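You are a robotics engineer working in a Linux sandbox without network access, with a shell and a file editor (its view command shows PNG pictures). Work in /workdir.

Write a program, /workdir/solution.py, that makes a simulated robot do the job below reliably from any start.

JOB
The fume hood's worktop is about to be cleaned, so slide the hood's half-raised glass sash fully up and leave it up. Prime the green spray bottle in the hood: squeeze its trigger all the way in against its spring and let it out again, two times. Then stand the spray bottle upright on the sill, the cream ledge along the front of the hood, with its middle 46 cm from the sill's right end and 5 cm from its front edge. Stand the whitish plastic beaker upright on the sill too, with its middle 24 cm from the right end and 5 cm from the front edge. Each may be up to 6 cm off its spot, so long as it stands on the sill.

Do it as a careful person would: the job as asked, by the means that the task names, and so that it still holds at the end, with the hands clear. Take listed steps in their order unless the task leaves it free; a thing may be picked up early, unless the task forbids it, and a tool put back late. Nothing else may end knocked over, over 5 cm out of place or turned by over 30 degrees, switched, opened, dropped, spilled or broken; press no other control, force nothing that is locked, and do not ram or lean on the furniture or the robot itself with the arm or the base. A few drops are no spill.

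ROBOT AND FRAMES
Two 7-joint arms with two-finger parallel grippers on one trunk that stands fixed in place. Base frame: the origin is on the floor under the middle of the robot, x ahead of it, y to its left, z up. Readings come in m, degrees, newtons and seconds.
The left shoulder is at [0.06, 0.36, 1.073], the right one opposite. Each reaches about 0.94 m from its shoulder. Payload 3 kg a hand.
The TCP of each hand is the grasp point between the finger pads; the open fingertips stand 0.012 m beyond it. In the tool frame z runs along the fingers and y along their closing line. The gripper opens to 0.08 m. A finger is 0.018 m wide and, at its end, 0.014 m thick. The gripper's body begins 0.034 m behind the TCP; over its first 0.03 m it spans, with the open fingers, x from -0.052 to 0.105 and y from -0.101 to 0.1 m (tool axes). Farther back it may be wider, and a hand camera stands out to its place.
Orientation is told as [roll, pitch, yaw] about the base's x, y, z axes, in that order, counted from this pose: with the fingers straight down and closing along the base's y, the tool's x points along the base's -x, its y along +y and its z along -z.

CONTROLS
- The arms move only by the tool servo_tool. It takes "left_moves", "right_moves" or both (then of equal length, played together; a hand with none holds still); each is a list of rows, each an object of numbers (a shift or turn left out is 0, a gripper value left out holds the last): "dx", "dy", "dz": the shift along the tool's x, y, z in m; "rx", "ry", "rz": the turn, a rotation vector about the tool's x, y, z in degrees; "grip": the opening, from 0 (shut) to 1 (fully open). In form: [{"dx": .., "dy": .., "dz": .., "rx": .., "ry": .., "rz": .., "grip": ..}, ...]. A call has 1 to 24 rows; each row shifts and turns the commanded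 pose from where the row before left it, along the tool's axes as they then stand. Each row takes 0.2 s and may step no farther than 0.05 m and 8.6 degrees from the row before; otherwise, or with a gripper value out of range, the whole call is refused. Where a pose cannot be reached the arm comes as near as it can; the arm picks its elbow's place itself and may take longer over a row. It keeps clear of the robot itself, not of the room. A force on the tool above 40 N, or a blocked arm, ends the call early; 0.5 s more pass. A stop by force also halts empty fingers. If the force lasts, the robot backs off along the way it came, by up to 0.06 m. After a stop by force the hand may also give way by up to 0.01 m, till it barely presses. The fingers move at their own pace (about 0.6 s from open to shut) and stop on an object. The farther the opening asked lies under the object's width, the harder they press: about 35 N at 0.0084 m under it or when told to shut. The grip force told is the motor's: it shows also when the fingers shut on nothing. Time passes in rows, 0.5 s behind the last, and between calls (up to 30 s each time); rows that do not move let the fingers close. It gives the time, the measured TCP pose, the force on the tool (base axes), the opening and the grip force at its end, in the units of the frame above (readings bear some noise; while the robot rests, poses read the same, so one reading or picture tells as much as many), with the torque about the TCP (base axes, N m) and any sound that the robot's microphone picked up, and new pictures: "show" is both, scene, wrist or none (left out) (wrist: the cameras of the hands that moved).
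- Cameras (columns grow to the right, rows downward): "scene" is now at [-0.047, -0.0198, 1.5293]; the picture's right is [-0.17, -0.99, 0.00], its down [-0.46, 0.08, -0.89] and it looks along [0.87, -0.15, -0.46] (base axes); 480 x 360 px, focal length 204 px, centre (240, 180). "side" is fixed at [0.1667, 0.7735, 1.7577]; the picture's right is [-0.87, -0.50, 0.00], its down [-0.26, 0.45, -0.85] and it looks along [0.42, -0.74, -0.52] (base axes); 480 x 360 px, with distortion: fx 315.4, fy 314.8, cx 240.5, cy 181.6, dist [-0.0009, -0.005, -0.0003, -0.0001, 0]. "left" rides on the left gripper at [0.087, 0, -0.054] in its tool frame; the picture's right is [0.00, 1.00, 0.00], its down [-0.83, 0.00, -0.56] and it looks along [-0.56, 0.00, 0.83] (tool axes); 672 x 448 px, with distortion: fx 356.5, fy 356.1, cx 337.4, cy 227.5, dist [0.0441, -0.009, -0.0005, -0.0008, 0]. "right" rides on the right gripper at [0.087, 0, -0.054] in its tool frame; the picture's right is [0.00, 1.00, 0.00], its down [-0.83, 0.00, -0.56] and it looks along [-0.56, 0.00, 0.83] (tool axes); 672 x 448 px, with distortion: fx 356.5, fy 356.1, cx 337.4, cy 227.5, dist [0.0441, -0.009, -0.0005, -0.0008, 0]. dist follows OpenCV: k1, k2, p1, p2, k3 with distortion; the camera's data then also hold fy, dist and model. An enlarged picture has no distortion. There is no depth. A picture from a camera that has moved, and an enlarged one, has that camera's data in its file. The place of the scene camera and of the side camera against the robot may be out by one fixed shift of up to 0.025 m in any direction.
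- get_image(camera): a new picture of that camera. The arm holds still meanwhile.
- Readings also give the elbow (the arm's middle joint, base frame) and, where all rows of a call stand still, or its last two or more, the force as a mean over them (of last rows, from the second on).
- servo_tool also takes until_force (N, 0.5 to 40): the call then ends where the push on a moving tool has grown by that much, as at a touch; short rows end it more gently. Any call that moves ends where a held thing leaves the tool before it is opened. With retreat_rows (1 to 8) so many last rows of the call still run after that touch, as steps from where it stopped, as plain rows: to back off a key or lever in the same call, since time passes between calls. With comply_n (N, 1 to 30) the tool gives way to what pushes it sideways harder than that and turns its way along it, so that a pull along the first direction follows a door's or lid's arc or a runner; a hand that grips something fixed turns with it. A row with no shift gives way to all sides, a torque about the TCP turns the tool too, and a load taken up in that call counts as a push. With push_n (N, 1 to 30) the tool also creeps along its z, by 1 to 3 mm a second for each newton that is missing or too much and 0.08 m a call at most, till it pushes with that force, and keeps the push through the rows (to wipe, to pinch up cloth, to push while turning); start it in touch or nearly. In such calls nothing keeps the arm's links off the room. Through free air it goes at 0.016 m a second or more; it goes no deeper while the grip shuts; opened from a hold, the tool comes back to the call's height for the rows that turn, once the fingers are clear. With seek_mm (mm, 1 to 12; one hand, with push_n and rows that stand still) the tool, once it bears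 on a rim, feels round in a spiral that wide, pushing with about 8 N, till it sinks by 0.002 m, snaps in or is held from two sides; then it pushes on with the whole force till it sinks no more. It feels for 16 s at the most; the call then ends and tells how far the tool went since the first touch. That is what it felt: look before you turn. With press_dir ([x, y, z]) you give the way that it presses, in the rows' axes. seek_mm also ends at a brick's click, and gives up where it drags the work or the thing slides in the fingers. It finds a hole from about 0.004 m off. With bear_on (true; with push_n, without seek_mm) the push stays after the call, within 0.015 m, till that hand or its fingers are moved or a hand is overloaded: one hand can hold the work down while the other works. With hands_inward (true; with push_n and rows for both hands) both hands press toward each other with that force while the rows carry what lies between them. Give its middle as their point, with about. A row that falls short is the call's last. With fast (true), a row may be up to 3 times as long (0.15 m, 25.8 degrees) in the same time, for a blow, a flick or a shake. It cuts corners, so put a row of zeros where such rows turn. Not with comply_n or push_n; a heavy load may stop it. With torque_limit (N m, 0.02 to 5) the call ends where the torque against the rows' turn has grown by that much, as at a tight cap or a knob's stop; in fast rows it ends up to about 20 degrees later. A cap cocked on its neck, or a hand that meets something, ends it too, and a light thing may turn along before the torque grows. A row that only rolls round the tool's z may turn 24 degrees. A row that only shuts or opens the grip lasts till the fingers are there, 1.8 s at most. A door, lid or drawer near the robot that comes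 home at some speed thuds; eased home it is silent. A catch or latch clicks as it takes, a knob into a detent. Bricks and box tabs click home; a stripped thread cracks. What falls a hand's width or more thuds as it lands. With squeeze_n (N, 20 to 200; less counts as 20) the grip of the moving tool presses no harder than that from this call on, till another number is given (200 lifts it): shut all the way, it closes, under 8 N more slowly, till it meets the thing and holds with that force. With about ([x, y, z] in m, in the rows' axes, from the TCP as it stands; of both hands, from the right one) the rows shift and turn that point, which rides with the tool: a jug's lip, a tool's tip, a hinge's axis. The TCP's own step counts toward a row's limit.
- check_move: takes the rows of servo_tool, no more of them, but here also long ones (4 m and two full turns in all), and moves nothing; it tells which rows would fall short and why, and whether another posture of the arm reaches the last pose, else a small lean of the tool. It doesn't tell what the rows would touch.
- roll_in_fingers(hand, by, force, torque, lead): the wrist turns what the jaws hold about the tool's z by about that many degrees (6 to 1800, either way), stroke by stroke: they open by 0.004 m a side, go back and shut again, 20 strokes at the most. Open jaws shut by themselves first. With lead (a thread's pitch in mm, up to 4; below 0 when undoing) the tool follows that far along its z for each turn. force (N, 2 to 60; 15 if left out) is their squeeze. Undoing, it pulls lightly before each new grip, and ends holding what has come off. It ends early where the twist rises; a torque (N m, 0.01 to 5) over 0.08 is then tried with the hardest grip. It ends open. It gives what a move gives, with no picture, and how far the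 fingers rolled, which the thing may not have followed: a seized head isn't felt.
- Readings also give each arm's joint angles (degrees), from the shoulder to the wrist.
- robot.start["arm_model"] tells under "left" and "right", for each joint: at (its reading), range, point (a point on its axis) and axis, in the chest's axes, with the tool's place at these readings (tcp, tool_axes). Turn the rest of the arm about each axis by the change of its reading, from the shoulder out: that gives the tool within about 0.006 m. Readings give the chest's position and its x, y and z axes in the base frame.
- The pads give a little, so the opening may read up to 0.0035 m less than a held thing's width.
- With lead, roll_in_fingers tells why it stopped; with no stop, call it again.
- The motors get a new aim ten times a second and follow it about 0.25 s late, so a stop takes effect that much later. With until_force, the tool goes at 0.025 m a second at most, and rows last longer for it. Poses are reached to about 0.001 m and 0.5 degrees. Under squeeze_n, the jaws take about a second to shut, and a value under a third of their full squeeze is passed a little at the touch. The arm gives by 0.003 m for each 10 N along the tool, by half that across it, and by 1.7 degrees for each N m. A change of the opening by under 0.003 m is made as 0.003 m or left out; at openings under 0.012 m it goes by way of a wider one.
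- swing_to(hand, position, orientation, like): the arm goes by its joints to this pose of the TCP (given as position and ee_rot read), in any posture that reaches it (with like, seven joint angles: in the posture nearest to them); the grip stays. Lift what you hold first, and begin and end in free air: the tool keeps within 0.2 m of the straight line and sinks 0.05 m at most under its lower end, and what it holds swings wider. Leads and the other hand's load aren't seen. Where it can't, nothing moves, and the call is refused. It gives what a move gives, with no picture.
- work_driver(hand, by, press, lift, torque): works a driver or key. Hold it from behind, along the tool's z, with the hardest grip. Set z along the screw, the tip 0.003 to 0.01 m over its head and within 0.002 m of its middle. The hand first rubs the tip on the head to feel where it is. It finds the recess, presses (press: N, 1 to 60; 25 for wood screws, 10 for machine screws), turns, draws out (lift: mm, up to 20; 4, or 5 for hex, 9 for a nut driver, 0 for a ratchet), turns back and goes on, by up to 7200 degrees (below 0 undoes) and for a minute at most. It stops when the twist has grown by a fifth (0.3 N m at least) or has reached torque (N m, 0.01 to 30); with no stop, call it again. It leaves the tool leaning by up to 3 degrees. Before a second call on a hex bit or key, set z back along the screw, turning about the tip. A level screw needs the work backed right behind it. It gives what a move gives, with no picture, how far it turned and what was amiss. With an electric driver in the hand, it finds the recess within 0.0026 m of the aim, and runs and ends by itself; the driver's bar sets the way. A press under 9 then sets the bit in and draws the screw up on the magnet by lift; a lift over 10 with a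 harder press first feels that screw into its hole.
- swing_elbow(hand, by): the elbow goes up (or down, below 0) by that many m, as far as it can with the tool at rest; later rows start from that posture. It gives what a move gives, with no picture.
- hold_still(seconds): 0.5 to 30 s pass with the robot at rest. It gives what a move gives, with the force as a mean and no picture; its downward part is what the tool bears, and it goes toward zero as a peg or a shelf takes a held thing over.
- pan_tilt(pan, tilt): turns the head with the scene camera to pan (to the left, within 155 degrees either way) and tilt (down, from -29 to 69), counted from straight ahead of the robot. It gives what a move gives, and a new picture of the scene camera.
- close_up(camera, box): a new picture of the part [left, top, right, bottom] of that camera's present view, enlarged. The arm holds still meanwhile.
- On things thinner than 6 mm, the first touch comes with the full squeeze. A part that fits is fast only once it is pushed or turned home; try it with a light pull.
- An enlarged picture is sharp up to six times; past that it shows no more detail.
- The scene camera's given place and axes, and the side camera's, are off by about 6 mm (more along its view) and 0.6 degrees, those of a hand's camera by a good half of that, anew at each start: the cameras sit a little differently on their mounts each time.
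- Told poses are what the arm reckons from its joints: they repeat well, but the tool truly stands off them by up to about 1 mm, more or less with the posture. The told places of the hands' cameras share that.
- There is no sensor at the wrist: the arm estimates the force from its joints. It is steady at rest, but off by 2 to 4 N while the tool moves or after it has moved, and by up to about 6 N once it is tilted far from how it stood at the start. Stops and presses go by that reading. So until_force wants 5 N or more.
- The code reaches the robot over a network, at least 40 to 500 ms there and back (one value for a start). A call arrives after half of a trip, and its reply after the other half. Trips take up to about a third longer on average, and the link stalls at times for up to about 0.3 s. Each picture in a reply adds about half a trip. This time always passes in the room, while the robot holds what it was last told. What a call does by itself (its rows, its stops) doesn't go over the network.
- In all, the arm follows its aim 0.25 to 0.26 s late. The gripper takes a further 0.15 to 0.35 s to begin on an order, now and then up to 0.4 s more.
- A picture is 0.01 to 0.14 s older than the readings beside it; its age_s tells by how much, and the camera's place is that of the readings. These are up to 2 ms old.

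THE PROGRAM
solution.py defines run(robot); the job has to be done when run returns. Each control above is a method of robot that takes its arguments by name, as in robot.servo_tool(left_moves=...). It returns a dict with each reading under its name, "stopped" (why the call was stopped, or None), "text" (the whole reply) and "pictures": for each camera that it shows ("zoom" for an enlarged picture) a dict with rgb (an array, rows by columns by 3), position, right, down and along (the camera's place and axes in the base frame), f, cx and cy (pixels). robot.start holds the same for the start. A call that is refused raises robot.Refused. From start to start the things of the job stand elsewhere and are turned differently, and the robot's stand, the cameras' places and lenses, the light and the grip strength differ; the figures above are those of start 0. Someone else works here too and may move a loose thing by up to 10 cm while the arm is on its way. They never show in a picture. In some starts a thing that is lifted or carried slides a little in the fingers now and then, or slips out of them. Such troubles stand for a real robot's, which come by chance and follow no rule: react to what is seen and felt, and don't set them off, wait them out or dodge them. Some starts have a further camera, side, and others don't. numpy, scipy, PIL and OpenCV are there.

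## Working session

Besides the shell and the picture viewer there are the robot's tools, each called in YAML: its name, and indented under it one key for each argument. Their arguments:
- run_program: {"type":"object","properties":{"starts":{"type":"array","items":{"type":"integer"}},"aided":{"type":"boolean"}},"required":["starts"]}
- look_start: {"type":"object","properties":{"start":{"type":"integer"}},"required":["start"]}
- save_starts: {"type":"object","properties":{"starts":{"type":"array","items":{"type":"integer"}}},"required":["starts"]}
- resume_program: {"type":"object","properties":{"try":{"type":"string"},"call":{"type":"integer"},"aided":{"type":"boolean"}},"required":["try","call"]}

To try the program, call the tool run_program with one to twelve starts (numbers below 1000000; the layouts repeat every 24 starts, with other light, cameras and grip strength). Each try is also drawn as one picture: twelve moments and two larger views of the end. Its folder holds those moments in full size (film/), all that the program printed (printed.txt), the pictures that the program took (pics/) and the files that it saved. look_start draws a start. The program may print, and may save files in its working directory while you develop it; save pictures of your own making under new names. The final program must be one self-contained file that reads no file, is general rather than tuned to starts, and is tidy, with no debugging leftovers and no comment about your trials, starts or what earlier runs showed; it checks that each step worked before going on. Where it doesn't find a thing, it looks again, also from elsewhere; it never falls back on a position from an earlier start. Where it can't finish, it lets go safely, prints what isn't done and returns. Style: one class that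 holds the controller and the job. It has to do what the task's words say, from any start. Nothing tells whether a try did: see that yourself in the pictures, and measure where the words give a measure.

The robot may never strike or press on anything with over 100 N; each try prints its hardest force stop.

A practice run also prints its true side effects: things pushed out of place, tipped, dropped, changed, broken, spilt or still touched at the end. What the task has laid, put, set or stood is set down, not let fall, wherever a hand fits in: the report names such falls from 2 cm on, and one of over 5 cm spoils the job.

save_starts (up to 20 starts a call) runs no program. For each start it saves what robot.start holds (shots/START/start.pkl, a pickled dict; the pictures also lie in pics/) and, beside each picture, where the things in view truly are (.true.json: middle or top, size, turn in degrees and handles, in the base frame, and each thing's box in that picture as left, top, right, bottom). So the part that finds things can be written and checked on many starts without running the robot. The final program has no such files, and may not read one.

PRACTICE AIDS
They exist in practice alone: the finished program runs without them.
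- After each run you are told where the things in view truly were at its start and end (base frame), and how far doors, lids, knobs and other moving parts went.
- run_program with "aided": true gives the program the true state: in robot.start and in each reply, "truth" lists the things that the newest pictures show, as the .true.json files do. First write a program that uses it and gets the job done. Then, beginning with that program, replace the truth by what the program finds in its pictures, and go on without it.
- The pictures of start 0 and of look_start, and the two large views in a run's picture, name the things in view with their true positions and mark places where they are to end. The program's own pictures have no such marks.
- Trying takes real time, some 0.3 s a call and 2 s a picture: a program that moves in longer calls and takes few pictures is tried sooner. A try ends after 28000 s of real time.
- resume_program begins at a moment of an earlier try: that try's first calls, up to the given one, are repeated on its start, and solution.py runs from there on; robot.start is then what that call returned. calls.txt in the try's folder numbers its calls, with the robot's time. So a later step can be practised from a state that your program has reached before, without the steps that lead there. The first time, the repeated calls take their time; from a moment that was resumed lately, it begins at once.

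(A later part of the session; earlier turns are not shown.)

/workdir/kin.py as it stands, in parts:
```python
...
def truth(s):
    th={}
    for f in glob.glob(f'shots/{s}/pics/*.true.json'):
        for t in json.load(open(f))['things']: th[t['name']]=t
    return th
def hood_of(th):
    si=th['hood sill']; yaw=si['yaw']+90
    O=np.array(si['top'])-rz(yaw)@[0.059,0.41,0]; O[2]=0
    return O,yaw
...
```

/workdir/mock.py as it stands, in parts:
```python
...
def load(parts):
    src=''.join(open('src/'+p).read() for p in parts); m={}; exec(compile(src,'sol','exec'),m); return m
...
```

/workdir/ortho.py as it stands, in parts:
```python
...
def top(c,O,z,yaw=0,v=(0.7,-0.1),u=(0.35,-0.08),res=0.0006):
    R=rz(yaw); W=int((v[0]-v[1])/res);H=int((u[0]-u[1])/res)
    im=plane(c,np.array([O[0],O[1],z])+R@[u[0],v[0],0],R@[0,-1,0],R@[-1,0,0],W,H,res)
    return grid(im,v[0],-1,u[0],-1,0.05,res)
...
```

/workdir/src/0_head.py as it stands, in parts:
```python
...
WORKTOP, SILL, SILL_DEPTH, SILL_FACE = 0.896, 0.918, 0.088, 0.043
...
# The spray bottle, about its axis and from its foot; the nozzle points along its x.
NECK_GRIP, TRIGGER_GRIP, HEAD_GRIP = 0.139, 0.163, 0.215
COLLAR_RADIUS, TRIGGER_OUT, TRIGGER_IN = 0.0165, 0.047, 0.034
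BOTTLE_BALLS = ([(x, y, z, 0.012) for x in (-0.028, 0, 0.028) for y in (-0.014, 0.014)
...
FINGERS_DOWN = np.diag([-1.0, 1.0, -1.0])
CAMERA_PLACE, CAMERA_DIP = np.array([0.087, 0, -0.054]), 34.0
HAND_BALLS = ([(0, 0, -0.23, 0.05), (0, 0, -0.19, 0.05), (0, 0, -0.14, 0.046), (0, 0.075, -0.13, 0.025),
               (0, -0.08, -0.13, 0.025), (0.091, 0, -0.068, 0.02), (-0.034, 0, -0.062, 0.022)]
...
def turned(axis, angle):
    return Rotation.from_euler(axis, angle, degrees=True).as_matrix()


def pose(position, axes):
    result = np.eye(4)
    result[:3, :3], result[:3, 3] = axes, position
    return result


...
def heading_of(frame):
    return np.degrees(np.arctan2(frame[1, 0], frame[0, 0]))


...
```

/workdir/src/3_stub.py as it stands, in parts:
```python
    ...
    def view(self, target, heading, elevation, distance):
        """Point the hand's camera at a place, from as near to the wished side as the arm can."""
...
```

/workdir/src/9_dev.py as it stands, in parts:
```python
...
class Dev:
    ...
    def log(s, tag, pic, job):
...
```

View /workdir/tmp/m.png

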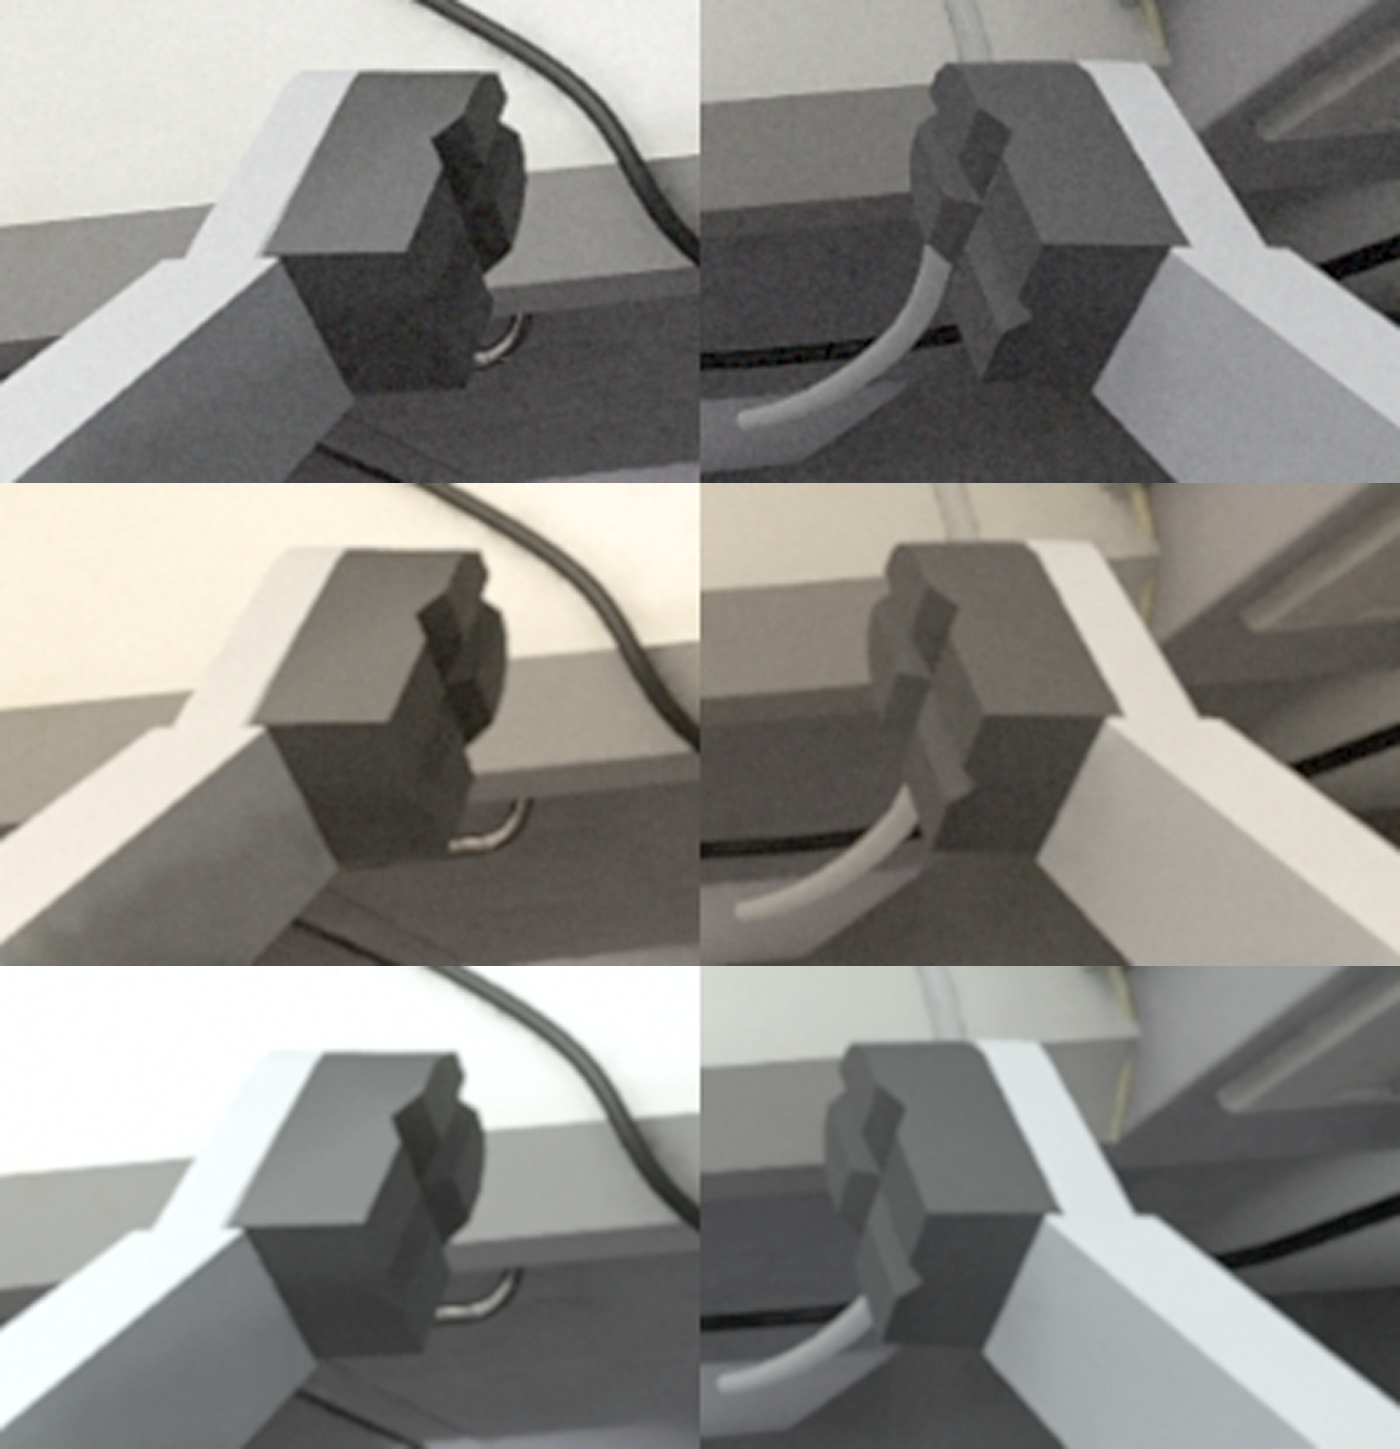

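```bash
cd /workdir; cat > tmp/f.py <<'E'
import sys; sys.path.insert(0,'.')
from ortho import *; from kin import *
rows=[]
for s in (1,13,19,22,30):
    O,yaw=hood_of(truth(s)); r=[]
    for c in ('right','left','scene'):
        p=load(f'shots/{s}/pics/000_{c}.png'); im=top(p,O,0.918,yaw,v=(0.55,-0.1),u=(0.2,-0.1),res=0.0012); r.append((255*(im/255)**.7).astype(np.uint8))
    rows.append(np.hstack(r))
cv2.imwrite('tmp/m.png',np.vstack(rows))
E
python3 tmp/f.py
```

```text
(no output)
```

View /workdir/tmp/m.png

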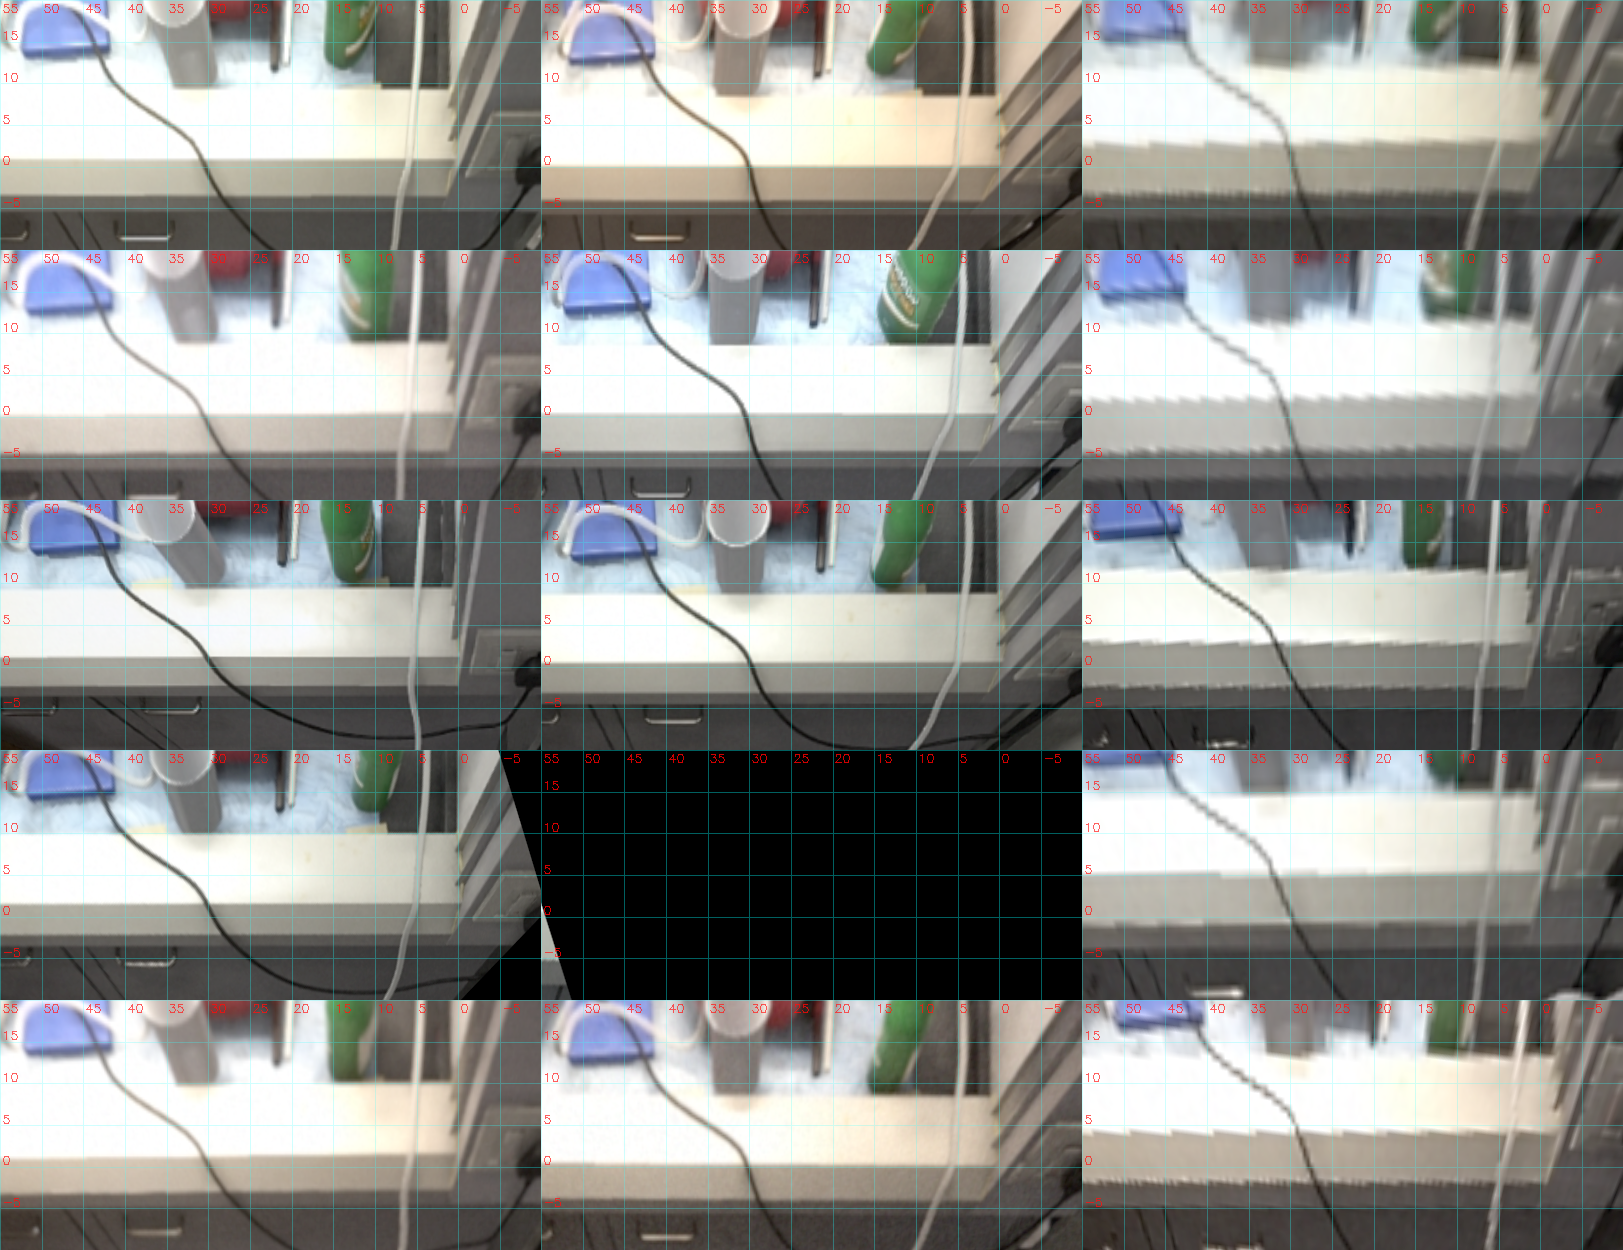

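```bash
cd /workdir; cat > tmp/f.py <<'E'
import pickle,numpy as np,cv2,glob,sys
ims=[]
for s in (1,2,5):
    L=[pickle.load(open(f,'rb')) for f in sorted(glob.glob(f'runs/007_start{s}/log*'))]
    print([d['tag'] for d in L])
    for d in [L[1]]+L[-3:]: ims.append(cv2.resize(d['pic']['rgb'],(480,320),interpolation=cv2.INTER_AREA))
L=[pickle.load(open(f,'rb')) for f in sorted(glob.glob(f'runs/007_start1/log*'))]
for d in (L[0],L[3],L[4],L[-4]): ims.append(cv2.resize(d['pic']['rgb'],(480,320),interpolation=cv2.INTER_AREA))
cv2.imwrite('tmp/m.png',np.vstack([np.hstack(ims[i:i+4]) for i in range(0,16,4)])[:,:,::-1])
E
python3 tmp/f.py
```

```text
['sash', 'find1', 'find bottle', 'glance bottle', 'find bottle', 'glance bottle', 'find bottle', 'glance bottle', 'find bottle', 'glance bottle', 'find bottle', 'find beaker', 'glance beaker', 'find beaker']
['sash', 'find1', 'find bottle', 'glance bottle', 'find bottle', 'glance bottle', 'find bottle', 'glance bottle', 'find bottle', 'find beaker', 'glance beaker', 'find beaker']
['sash', 'find1', 'find bottle', 'glance bottle', 'find bottle', 'glance bottle', 'find bottle', 'glance bottle', 'find bottle', 'find beaker', 'glance beaker', 'find beaker']
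```

View /workdir/tmp/m.png

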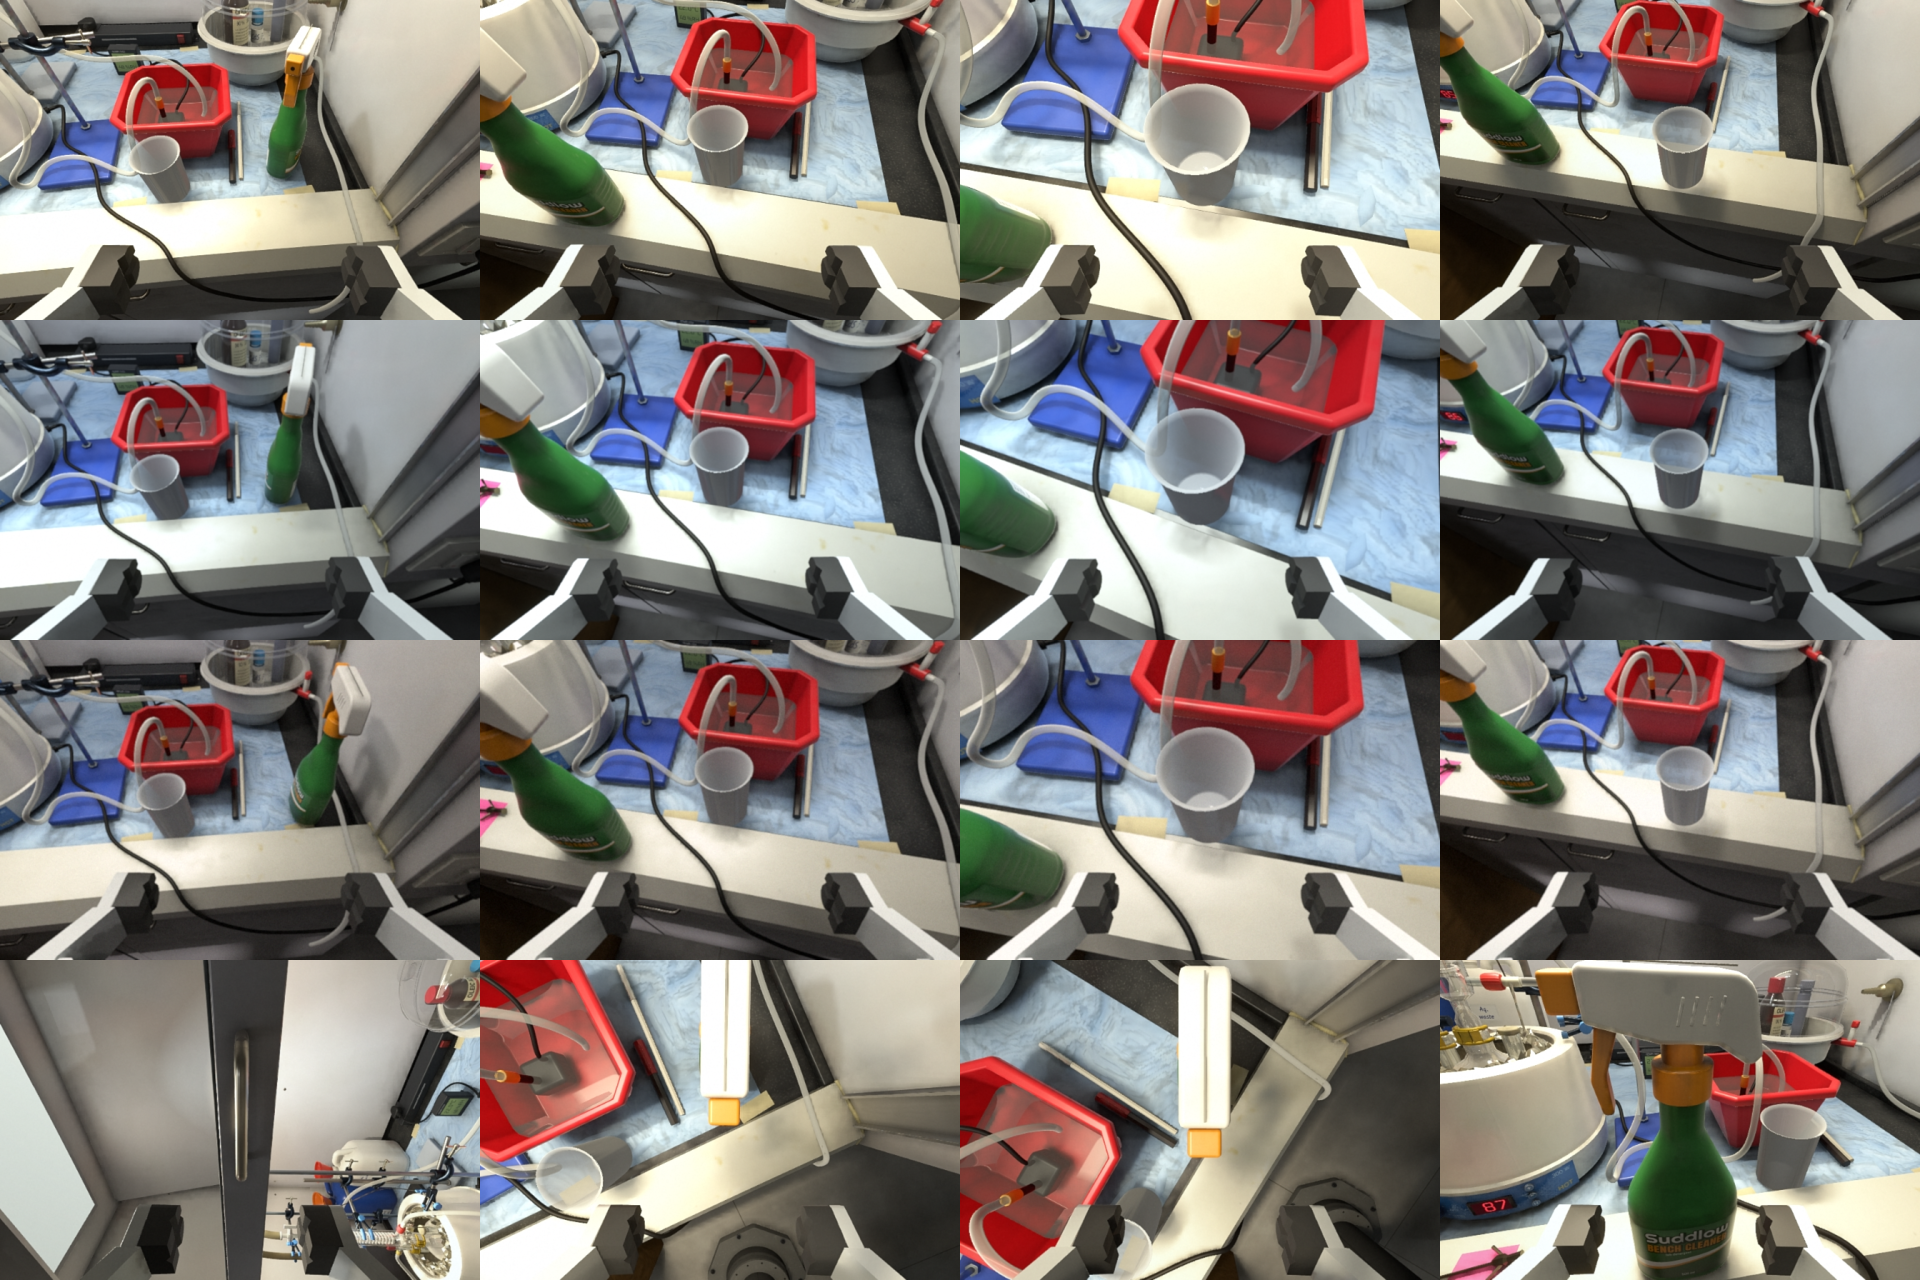

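```bash
cd /workdir; python3 - <<'E'
import pickle,numpy as np,collections
c=collections.Counter()
for s in range(40):
    d=pickle.load(open(f'shots/{s}/start.pkl','rb'))
    for k,p in d['pictures'].items(): c[(k,p['rgb'].shape,p['f'],p['cx'],p['cy'],p.get('model'),None if p.get('dist') is None else tuple(p['dist']))]+=1
for k,v in sorted(c.items(),key=str)[:30]: print(k,v)
print(len(c),d.keys())
E
cat > src/1_see.py <<'E'


def prepared(shot):
    """A picture with its camera: the pose in the base frame and the lens."""
    rgb = np.asarray(shot["rgb"], np.float32)
    return SimpleNamespace(
        rgb=rgb, light=np.log(rgb.mean(2) + 10), hidden=np.zeros(rgb.shape[:2], np.uint8),
        camera=pose(shot["position"], np.column_stack([shot["right"], shot["down"], shot["along"]])),
        focal=np.array([shot["f"], shot.get("fy", shot["f"])]), centre=np.array([shot["cx"], shot["cy"]]) - 0.5,
        lens=np.zeros(5) if shot.get("dist") is None else np.array(shot["dist"]))


def project(picture, points):
    local = (points - picture.camera[:3, 3]) @ picture.camera[:3, :3]
    flat = local[..., :2] / np.maximum(local[..., 2:], 1e-3)
    square = np.minimum((flat ** 2).sum(-1, keepdims=True), 3)
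    k1, k2, p1, p2, k3 = picture.lens
    scale = 1 + square * (k1 + square * (k2 + square * k3)) + 2 * (p2 * flat[..., :1] + p1 * flat[..., 1:])
    return picture.centre + picture.focal * (flat * scale + square * [p2, p1])


def smoothed(picture, layer, blur):
    """A blurred layer of the picture, which is NaN where the fingers hide the view."""
    layer = cv2.GaussianBlur(layer, (0, 0), blur)
    layer[picture.hidden > 0] = np.nan
    return layer


def sample(picture, layer, points):
    """The layer's values at rows and columns of points; NaN where they aren't in view."""
    return cv2.remap(layer, project(picture, points).astype(np.float32), None, cv2.INTER_LINEAR,
                     borderValue=(np.nan,) * 4)


def climb(score, start, step, halvings):
    """Raise a score, which takes rows of parameters, by ever finer steps; gives the parameters and it."""
    here = np.array(start, float)
    moves = np.array(list(itertools.product((0, -1, 1), repeat=len(here)))) * step
    for _ in range(halvings + 1):
        for _ in range(12):
            scores = score(here + moves)
            here = here + moves[scores.argmax()]
            if scores.argmax() == 0:
                break
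        moves = moves / 2
    return here, scores.max()
E
cat > tmp/f.py <<'E'
import sys; sys.path.insert(0,'.')
exec(open('src/0_head.py').read()+open('src/1_see.py').read())
import pickle,glob
# back-project hand-picked corners of start 0/10/2
for f,L,R in [('runs/007_start0/log_016.pkl',[(360,72),(262,254),(407,252),(283,258),(353,398),(10,483),(300,70),(185,260)],[(1078,62),(1190,246),(1043,244),(1170,248),(1093,390),(1400,400),(1147,63),(1265,247)])]:
    d=pickle.load(open(f,'rb')); p=prepared(d['pic']); r=d['reading']; T=pose(r['right_position'],turned('xyz',r['right_ee_rot'])@FINGERS_DOWN); C=np.linalg.inv(T)@p.camera; print(C.round(4))
    for pts,x0 in ((L,60),(R,220)):
        for (u,v),x in zip(pts,(.009,.009,.009,.008,-.008,.008,.009,.009)):
            uv=np.array([[[x0+(u+.5)/3.5-.5,310+(v+.5)/3.5-.5]]]); K=np.array([[p.focal[0],0,p.centre[0]],[0,p.focal[1],p.centre[1]],[0,0,1]])
            n=np.r_[cv2.undistortPoints(uv,K,p.lens)[0,0],1]; dd=C[:3,:3]@n; print((C[:3,3]+dd*(x-C[0,3])/dd[0]).round(4))
E
python3 tmp/f.py
```

```text
('left', (448, 672, 3), 356.5, 337.4, 227.5, 'radial', (np.float64(0.0441), np.float64(-0.009), np.float64(-0.0005), np.float64(-0.0008), np.float64(0.0))) 40
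('right', (448, 672, 3), 356.5, 337.4, 227.5, 'radial', (np.float64(0.0441), np.float64(-0.009), np.float64(-0.0005), np.float64(-0.0008), np.float64(0.0))) 40
('scene', (360, 480, 3), 179.1, 240.0, 180.0, None, None) 1
('scene', (360, 480, 3), 179.6, 240.0, 180.0, None, None) 1
('scene', (360, 480, 3), 182.1, 240.0, 180.0, None, None) 1
('scene', (360, 480, 3), 183.9, 240.0, 180.0, None, None) 1
('scene', (360, 480, 3), 186.5, 240.0, 180.0, None, None) 1
('scene', (360, 480, 3), 186.7, 240.0, 180.0, None, None) 1
('scene', (360, 480, 3), 186.8, 240.0, 180.0, None, None) 1
('scene', (360, 480, 3), 190.5, 240.0, 180.0, None, None) 1
('scene', (360, 480, 3), 190.6, 240.0, 180.0, None, None) 1
('scene', (360, 480, 3), 191.2, 240.0, 180.0, None, None) 1
('scene', (360, 480, 3), 193.4, 240.0, 180.0, None, None) 1
('scene', (360, 480, 3), 195.0, 240.0, 180.0, None, None) 1
('scene', (360, 480, 3), 195.2, 240.0, 180.0, None, None) 1
('scene', (360, 480, 3), 195.4, 240.0, 180.0, None, None) 1
('scene', (360, 480, 3), 195.7, 240.0, 180.0, None, None) 1
('scene', (360, 480, 3), 196.1, 240.0, 180.0, None, None) 1
('scene', (360, 480, 3), 196.9, 240.0, 180.0, None, None) 1
('scene', (360, 480, 3), 198.6, 240.0, 180.0, None, None) 1
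('scene', (360, 480, 3), 203.5, 240.0, 180.0, None, None) 1
('scene', (360, 480, 3), 209.2, 240.0, 180.0, None, None) 1
('scene', (360, 480, 3), 212.6, 240.0, 180.0, None, None) 1
('scene', (360, 480, 3), 213.9, 240.0, 180.0, None, None) 1
('scene', (360, 480, 3), 214.2, 240.0, 180.0, None, None) 1
('scene', (360, 480, 3), 215.1, 240.0, 180.0, None, None) 1
('scene', (360, 480, 3), 215.5, 240.0, 180.0, None, None) 1
('scene', (360, 480, 3), 215.6, 240.0, 180.0, None, None) 1
('scene', (360, 480, 3), 217.6, 240.0, 180.0, None, None) 1
('scene', (360, 480, 3), 218.9, 240.0, 180.0, None, None) 1
70 dict_keys(['stopped', 'text', 't', 'left_position', 'left_ee_rot', 'left_ft_force', 'left_torque', 'left_width', 'left_gripper_force', 'left_joint angles', 'left_elbow', 'right_position', 'right_ee_rot', 'right_ft_force', 'right_torque', 'right_width', 'right_gripper_force', 'right_joint angles', 'right_elbow', 'chest position', 'chest axes', 'head pan, tilt', 'pictures', 'arm_model'])
[[-2.000e-04 -8.250e-01 -5.652e-01  8.640e-02]
 [ 1.000e+00  2.000e-04 -5.000e-04  1.000e-04]
 [ 6.000e-04 -5.652e-01  8.250e-01 -5.270e-02]
 [ 0.000e+00  0.000e+00  0.000e+00  1.000e+00]]
[ 0.009  -0.0466  0.0113]
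[ 0.009  -0.0469 -0.0035]
[ 0.009  -0.0374 -0.0036]
[ 0.008  -0.0459 -0.0032]
[-0.008  -0.0452 -0.0042]
[ 0.008  -0.055  -0.0168]
[ 0.009  -0.0512  0.0116]
[ 0.009  -0.0517 -0.0039]
[0.009  0.0515 0.0123]
[ 0.009   0.0521 -0.0029]
[ 0.009   0.0424 -0.0029]
[ 0.008   0.0513 -0.0024]
[-0.008   0.0504 -0.0036]
[ 0.008   0.06   -0.0122]
[0.009  0.0567 0.0123]
[ 0.009   0.0569 -0.0029]
```

```bash
cd /workdir; cat > tmp/f.py <<'E'
import sys; sys.path.insert(0,'.')
exec(open('src/0_head.py').read()+open('src/1_see.py').read())
import pickle,glob
np.set_printoptions(suppress=True)
for s in (0,1,2,22,31):
    r=pickle.load(open(f'shots/{s}/start.pkl','rb'))
    for h in ('left','right'):
        p=prepared(r['pictures'][h]); T=pose(r[h+'_position'],turned('xyz',r[h+'_ee_rot'])@FINGERS_DOWN); C=np.linalg.inv(T)@p.camera; print(s,h,C[:3,3].round(4),C[:3,2].round(4))
for f in sorted(glob.glob('runs/007_start1/log*')):
    d=pickle.load(open(f,'rb')); p=prepared(d['pic']); r=d['reading']; T=pose(r['right_position'],turned('xyz',r['right_ee_rot'])@FINGERS_DOWN); C=np.linalg.inv(T)@p.camera; print(d['tag'],C[:3,3].round(4),C[:3,2].round(4),d['pic']['age_s'])
E
python3 tmp/f.py
```

```text
0 left [ 0.0868  0.0002 -0.0542] [-0.5623  0.0007  0.827 ]
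0 right [ 0.0861 -0.0002 -0.0531] [-0.561   0.0016  0.8278]
1 left [ 0.0866 -0.0002 -0.054 ] [-0.5637 -0.0002  0.826 ]
1 right [ 0.0868  0.0003 -0.0531] [-0.5633  0.0007  0.8263]
2 left [ 0.0864  0.     -0.0542] [-0.5629 -0.0008  0.8265]
2 right [ 0.0863 -0.0004 -0.0531] [-0.5643  0.      0.8256]
22 left [ 0.0867  0.0001 -0.0541] [-0.5639  0.0002  0.8259]
22 right [ 0.0863  0.0003 -0.053 ] [-0.5641  0.0015  0.8256]
31 left [ 0.0864  0.0002 -0.054 ] [-0.5635 -0.0027  0.8261]
31 right [ 0.0867 -0.0006 -0.0534] [-0.5635 -0.0013  0.8262]
sash [ 0.086  -0.0002 -0.054 ] [-0.5621  0.0003  0.8271] 0.045
find1 [ 0.0854 -0.0014 -0.0519] [-0.5636 -0.0013  0.8259] 0.05
find bottle [ 0.0863 -0.0005 -0.0539] [-0.5612 -0.      0.8276] 0.023
glance bottle [ 0.0862  0.0001 -0.053 ] [-0.5588 -0.0003  0.8293] 0.02
find bottle [ 0.0861  0.0002 -0.0532] [-0.5624 -0.      0.827 ] 0.023
glance bottle [ 0.0863 -0.0011 -0.0534] [-0.5608  0.0015  0.8281] 0.031
find bottle [ 0.0861 -0.0005 -0.0543] [-0.5606 -0.0007  0.8282] 0.045
glance bottle [ 0.0868  0.     -0.0534] [-0.5626  0.0018  0.8267] 0.025
find bottle [ 0.0865 -0.0004 -0.0539] [-0.5623  0.      0.827 ] 0.03
glance bottle [ 0.0859 -0.0008 -0.0541] [-0.562  -0.0015  0.8271] 0.034
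find bottle [ 0.0858 -0.0009 -0.0538] [-0.5613 -0.0001  0.8276] 0.04
find beaker [ 0.0863  0.0004 -0.0532] [-0.5622  0.0021  0.827 ] 0.049
glance beaker [ 0.0853 -0.001  -0.0528] [-0.5614  0.0001  0.8275] 0.05
find beaker [ 0.0863 -0.0005 -0.0533] [-0.5612 -0.0005  0.8277] 0.037
```

```bash
cd /workdir; cat > tmp/f.py <<'E'
import sys; sys.path.insert(0,'.')
exec(open('src/0_head.py').read()+open('src/1_see.py').read())
import pickle,glob,time
np.set_printoptions(suppress=True,linewidth=200)
CAMERA_PLACE=np.array([0.0864,0,-0.0533]); MOUNT=pose(CAMERA_PLACE,turned('y',-34.26)@turned('z',90))
EDGES=np.array([[(0.009,0.0093,-0.002),(0.009,0.0093,0.011),(0,1,0)],[(0.009,0.001,-0.003),(0.009,0.008,-0.003),(.7,0,.7)],[(0.009,0.001,0.012),(0.009,0.013,0.012),(.7,0,.7)],
 [(0.007,0.0086,-0.003),(-0.007,0.0086,-0.003),(0,1,0)],[(0.008,0.0094,-0.004),(0.008,0.0166,-0.013),(0,.78,.62)],[(0.009,0.014,-0.002),(0.009,0.014,0.011),(0,1,0)]])
def marks(w,E=EDGES):
    pts=np.linspace(E[:,0],E[:,1],8,axis=1)+[0,w/2,0]; ac=np.repeat(E[:,2:3],8,1)
    return np.concatenate([pts,pts*[1,-1,1]]).reshape(-1,3),np.concatenate([ac,ac*[1,-1,1]]).reshape(-1,3)
def fit(p,w):
    p.camera=MOUNT; pts,ac=marks(w)
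    def sc(lay,d): return lambda s: np.sqrt(np.nan_to_num(np.abs(sample(p,lay,pts+d*ac-s[:,None])-sample(p,lay,pts-d*ac-s[:,None])))).mean(1)
    g=np.array(list(itertools.product(np.arange(-.009,.0091,.001),repeat=3))); s=g[sc(smoothed(p,p.light,1.5),.0007)(g).argmax()]
    return climb(sc(smoothed(p,p.light,1),.0003),s,.0004,2)
S=[];P=[]
t=time.time()
for s in range(40):
    r=pickle.load(open(f'shots/{s}/start.pkl','rb'))
    for h in ('left','right'):
        p=prepared(r['pictures'][h]); x,q=fit(p,r[h+'_width']); S.append([*x*1000,q]); P.append((p,x))
S=np.array(S); print(time.time()-t,S.mean(0),S.std(0),S.min(0),S.max(0)); print(S[1::2][[0,1,2,5,10,22]].round(2))
for s in (0,1,2,5,10,22):
  o=[]
  for f in sorted(glob.glob(f'runs/007_start{s}/log*'))[:7]:
    d=pickle.load(open(f,'rb')); x,q=fit(prepared(d['pic']),d['reading']['right_width']); o.append(f"{(x*1000).round(1)}{q:.2f}")
  print(s,*o)
pts,ac=marks(.08); offs=np.linspace(-.001,.001,21)
R=np.mean([np.abs(sample(p,l:=smoothed(p,p.light,1),pts+(offs[:,None,None]+.0003)*ac-x)-sample(p,l,pts+(offs[:,None,None]-.0003)*ac-x)) for p,x in P],0).reshape(21,12,8)
print(offs[R.argmax(0)]*1000); print(R.max(0).mean(1))
E
python3 tmp/f.py
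```

```text
34.37132239341736 [ 0.8075     -0.3575      1.93375     0.53643034] [2.92650709 2.52050466 3.21391287 0.03315468] [-9.         -5.7        -5.2         0.44682911] [7.        6.8       8.9       0.6039086]
[[-0.3  -2.4   0.5   0.56]
 [-1.1   0.2   5.9   0.53]
 [ 5.1   3.2  -2.6   0.5 ]
 [ 4.1  -3.9  -4.3   0.49]
 [ 1.7   0.2  -1.7   0.52]
 [-0.9   1.1   8.8   0.56]]
0 [-0.  -2.4  0.3]0.54 [-0.2 -2.5  0.6]0.59 [-0.5 -2.5  0.7]0.58 [-0.3 -2.4  0.5]0.59 [-0.3 -2.4  0.5]0.61 [-0.3 -2.4  0.6]0.58 [1.8 7.9 2.2]0.22
1 [-0.9  0.2  5.6]0.56 [-1.1  0.2  5.9]0.63 [-1.2  0.2  5.9]0.65 [-0.9  0.2  5.7]0.50 [-1.   0.2  5.6]0.50 [-0.9  0.2  5.6]0.66 [-1.   0.3  5.7]0.59
2 [ 5.6  3.1 -2.6]0.52 [ 5.1  3.  -2.4]0.54 [ 5.   3.1 -2.3]0.54 [ 5.2  3.1 -2.6]0.52 [ 5.   3.  -2.5]0.60 [ 5.1  3.1 -2.4]0.52 [ 5.   3.1 -2.4]0.52
5 [ 4.6 -4.  -4.7]0.51 [ 4.2 -4.1 -4.3]0.60 [ 4.1 -4.1 -4.3]0.58 [ 4.3 -4.  -4.4]0.53 [ 4.2 -4.  -4.5]0.59 [ 4.1 -4.  -4.3]0.54 [ 4.1 -4.  -4.3]0.54
10 [ 2.4  0.2 -2.1]0.53 [ 1.8  0.1 -1.6]0.58 [ 1.5  0.1 -1.5]0.59 [ 1.7  0.2 -1.6]0.60 [ 1.8  0.2 -1.7]0.58 [ 1.5  0.2 -1.6]0.65 [ 1.9  0.3 -1.7]0.59
22 [-0.6  1.   8.8]0.56 [-1.  1.  9.]0.60 [-1.1  1.   9. ]0.61 [-1.2  1.1  9. ]0.58 [-1.1  1.1  8.9]0.66 [-1.1  1.1  9. ]0.56 [-0.9  1.1  9.1]0.43
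[[ 0.1  0.1  0.1  0.1  0.1  0.1  0.   0. ]
 [ 0.   0.   0.   0.   0.   0.   0.  -0.6]
 [-0.2 -0.1 -0.1  0.   0.  -0.1  0.1  0.1]
 [-0.1 -0.1 -0.1 -0.1 -0.1 -0.1 -1.  -1. ]
 [ 0.  -0.1 -0.3 -1.  -1.  -1.  -1.  -1. ]
 [ 0.3  0.2  0.2  0.2  0.2  0.1  0.2  0. ]
 [ 0.   0.   0.   0.   0.   0.   0.  -0.1]
 [-0.1 -0.1 -0.1 -0.1 -0.1 -0.1 -0.1 -0.7]
 [-0.1 -0.1 -0.1  0.  -0.1 -0.7  0.   0. ]
 [-0.1 -0.2 -0.2 -0.1 -0.1 -0.2 -1.  -1. ]
 [ 0.1 -0.1 -0.2 -1.  -1.  -1.  -1.  -1. ]
 [ 0.3  0.3  0.2  0.2  0.2  0.2  0.1  0. ]]
[0.6176958  0.12865707 0.6580551         nan        nan 0.27295402 0.65082246 0.1934424  0.5291313         nan        nan 0.33452606]
```

```bash
cd /workdir; python3 - <<'E'
p='src/0_head.py'; s=open(p).read()
s=s.replace('''CAMERA_PLACE, CAMERA_DIP = np.array([0.087, 0, -0.054]), 34.0
''','''CAMERA_PLACE, CAMERA_DIP = np.array([0.0864, 0, -0.0533]), 34.26
FINGER_EDGES = np.array([                       # from the pad's face: one end, the other, the way across
    [(0.0082, 0.0093, -0.004), (0.0082, 0.0093, 0.009), (0, 1, 0)],
    [(0.0082, 0.0142, -0.004), (0.0082, 0.0142, 0.009), (0, 1, 0)],
    [(0.0082, 0.001, 0.01), (0.0082, 0.013, 0.01), (0.7, 0, 0.7)],
    [(0.006, 0.0085, -0.0049), (-0.005, 0.0085, -0.0049), (0, 1, 0)],
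    [(0.0072, 0.0094, -0.0059), (0.0072, 0.0125, -0.01), (0, 0.78, 0.62)]])
FINGER_BLOCKS = [[(-0.001, 0.011), (0.015, 0.011), (-0.001, -0.006), (0.016, -0.006)],
                 [(0.008, -0.004), (0.016, -0.004), (0.018, -0.02), (0.03, -0.02)]]
''')
s=s.replace("TRIGGER_GRIP, HEAD_GRIP = 0.139, 0.163, 0.215","TRIGGER_GRIP, HEAD_GRIP = 0.139, 0.168, 0.215").replace("0.0165, 0.047, 0.034","0.0165, 0.0475, 0.0365")
open(p,'w').write(s)
E
cat >> src/1_see.py <<'E'


def contrast(picture, layer, points, across):
    """How much higher the layer is on one side of these edge points; 0 where that can't be seen."""
    return np.nan_to_num(sample(picture, layer, points + across) - sample(picture, layer, points - across))


def along_edges(edges, count):
    """Evenly spread points on straight edges, and for each the way across its edge."""
    edges = np.asarray(edges, float)
    return np.linspace(edges[:, 0], edges[:, 1], count, axis=1).reshape(-1, 3), np.repeat(edges[:, 2], count, 0)


def seen_from(picture, camera):
    return SimpleNamespace(**{**vars(picture), "camera": camera})


def fill(canvas, pixels, value):
    """Paint the convex outline of these pixel positions."""
    outline = cv2.convexHull(np.round(np.clip(pixels, -5000, 5000) * 16).astype(np.int32))
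    cv2.fillConvexPoly(canvas, outline, value, shift=4)


def mount(shift=0.0):
    """A hand camera's pose in its tool's frame."""
    return pose(CAMERA_PLACE + shift, turned("y", -CAMERA_DIP) @ turned("z", 90))


def find_camera_shift(picture, width):
    """How far a hand camera sits from its told place, judged by where it sees the fingers."""
    picture = seen_from(picture, mount())
    points, across = along_edges(FINGER_EDGES + np.outer((width / 2, width / 2, 0), (0, 1, 0)), 5)
    points, across = (np.concatenate([part, part * [1, -1, 1]]) for part in (points, across))

    def score(blur):
        layer = smoothed(picture, picture.light, blur)
        return lambda shifts: np.sqrt(np.abs(contrast(picture, layer, points - shifts[:, None], 4e-4 * blur * across))).mean(1)

    shifts = np.array(list(itertools.product(np.linspace(-0.012, 0.012, 15), repeat=3)))
    starts = shifts[np.argsort(-score(2.0)(shifts))[:4]]
    fine = score(1.0)
    shift, quality = max((climb(fine, start, 6e-4, 2) for start in starts), key=lambda fit: fit[1])
    return shift if quality > 0.35 else np.zeros(3)


def hide_fingers(picture, shift, width):
    for side, block in itertools.product((-1, 1), FINGER_BLOCKS):
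        corners = [(x, side * (width / 2 + y), z) for x in (-0.011, 0.0095) for y, z in block]
        fill(picture.hidden, project(seen_from(picture, mount(shift)), np.array(corners)), 1)


def search_sill(picture):
    """Search a picture for the right end of a long bright ledge; gives the score and the hood's frame."""
    cell, best = 0.008, (0.0, None)
    layer = smoothed(picture, picture.light, 1.0)
    plan = np.stack(np.meshgrid(np.arange(0.3, 1.2, cell), np.arange(-0.9, 1.0, cell), [SILL], indexing="ij"), -1)[:, :, 0]
    bright = np.nanpercentile(layer, 98)
    for yaw in range(-75, 76, 3):
        top = sample(picture, layer, plan @ turned("z", yaw).T)

        def step(rows, columns):
            return np.nan_to_num(np.clip((top - np.roll(top, (-rows, -columns), (0, 1))) / 0.25, -1, 1))

        def mean(values, rows, columns):
            size = (columns[1] - columns[0], rows[1] - rows[0])
            return np.roll(cv2.blur(values, size, anchor=(0, 0), borderType=cv2.BORDER_CONSTANT), (-rows[0], -columns[0]), (0, 1))

        lit = np.nan_to_num(np.clip(1.5 - (bright - top) / 0.6, 0, 1))
        front, back, end = lit * step(-2, 0), lit * step(2, 0), lit * step(0, -3)
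        score = (mean(front, (1, 2), (1, 55)) + mean(front, (1, 2), (1, 12)) - mean(front, (1, 2), (-14, -1))
                 + mean(back, (10, 11), (1, 30)) + mean(end, (1, 9), (1, 3)) + mean(lit, (1, 10), (1, 55))) / 5
        row, column = np.unravel_index(score.argmax(), score.shape)
        if score[row, column] > best[0]:
            best = (score[row, column], pose(turned("z", yaw) @ (plan[row, column] * [1, 1, 0]), turned("z", yaw)))
    return best


def fit_sill(pictures, reaches):
    """The small move of the hood's frame that lays the sill's edges on those in the pictures, and its score."""
    low = SILL - SILL_FACE
    edges = ([[(0, y, SILL), (0, y + 0.15, SILL), (1, 0, 0)] for y in (0.01, 0.18, 0.35)]
             + [[(SILL_DEPTH, y, SILL), (SILL_DEPTH, y + 0.15, SILL), (-1, 0, 0)] for y in (0.01, 0.18)]
             + [[(0.002, SILL_END, SILL), (0.08, SILL_END, SILL), (0, 1, 0)],
                [(0, SILL_END, SILL), (0, SILL_END, low), (0, 1, 0)]])
    points, across = along_edges(edges, 12)
    layers = [smoothed(picture, picture.light, 1.0) for picture in pictures]
    move = np.zeros(3)
    for reach in reaches:
        def score(moves):
            placed = points + moves[:, None] * [1, 1, 0] + moves[:, None, 2:] * (points[:, 1:2] - 0.2) * [-3, 0, 0]
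            return np.mean([np.tanh(contrast(picture, layer, placed, reach * across) / 0.4).mean(1)
                            for picture, layer in zip(pictures, layers)], 0)
        move, quality = climb(score, move, reach / 2, 2)
    return pose((move[0] + 0.6 * move[2], move[1], 0), turned("z", np.degrees(3 * move[2]))), quality
E
sed -i 's/^WORKTOP, SILL, SILL_DEPTH, SILL_FACE = .*/WORKTOP, SILL, SILL_DEPTH, SILL_FACE, SILL_END = 0.896, 0.918, 0.088, 0.043, 0.0/' src/0_head.py
cat > vis.py <<'E'
import sys,pickle,glob,time
exec(open('src/0_head.py').read()+open('src/1_see.py').read())
np.set_printoptions(suppress=True,linewidth=200)
from kin import truth,hood_of
def hoodT(th): O,yaw=hood_of(th); return pose(O,turned('z',yaw))
def handpic(shot,shift,w,H=np.eye(4)):
    p=prepared(shot); hide_fingers(p,shift,w); p.camera=np.linalg.inv(H)@p.camera@np.linalg.inv(mount())@mount(shift); return p
import os
_c=pickle.load(open('tmp/shift.pkl','rb')) if os.path.exists('tmp/shift.pkl') else {}
def shift_of(s,h,r=None):
    if (s,h) not in _c:
        r=r or pickle.load(open(f'shots/{s}/start.pkl','rb')); _c[s,h]=find_camera_shift(prepared(r['pictures'][h]),r[h+'_width']); pickle.dump(_c,open('tmp/shift.pkl','wb'))
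    return _c[s,h]
def err(T,H): E=np.linalg.inv(H)@T; return np.r_[E[:2,3]*1000,heading_of(E)]
E
cat > tmp/f.py <<'E'
exec(open('vis.py').read())
t=time.time(); S=np.array([shift_of(s,h) for s in range(40) for h in ('left','right')])*1000; print(time.time()-t,S.mean(0),S.std(0),S[1::2][[0,1,2,5,10,22]].round(1),(np.abs(S).sum(1)==0).sum())
A=[]
for s in range(40):
    r=pickle.load(open(f'shots/{s}/start.pkl','rb')); H=hoodT(truth(s)); o=[]
    for h in ('right','left','scene'):
        p=handpic(r['pictures'][h],shift_of(s,h),.08) if h!='scene' else prepared(r['pictures'][h])
        t=time.process_time(); q,T=search_sill(p); t=time.process_time()-t
        M,q2=fit_sill([seen_from(p,np.linalg.inv(T)@p.camera)],(0.012,0.006,0.003)); o.append(f'{q:.2f} {err(T,H).round()} {q2:.2f} {err(T@M,H).round(1)}'.ljust(52))
        if h!='scene' and q>.5: A.append(err(T@M,H))
    print(s,*o,round(t,2))
print(np.median(A,0),np.std(A,0))
E
OMP_NUM_THREADS=1 PYTHONPATH=. python3 tmp/f.py
```

```text
Traceback (most recent call last):
  File "/workdir/tmp/f.py", line 1, in <module>
    exec(open('vis.py').read())
    ~~~~^^^^^^^^^^^^^^^^^^^^^^^
  File "<string>", line 2, in <module>
  File "<string>", line 11, in <module>
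ModuleNotFoundError: No module named 'cv2'
```

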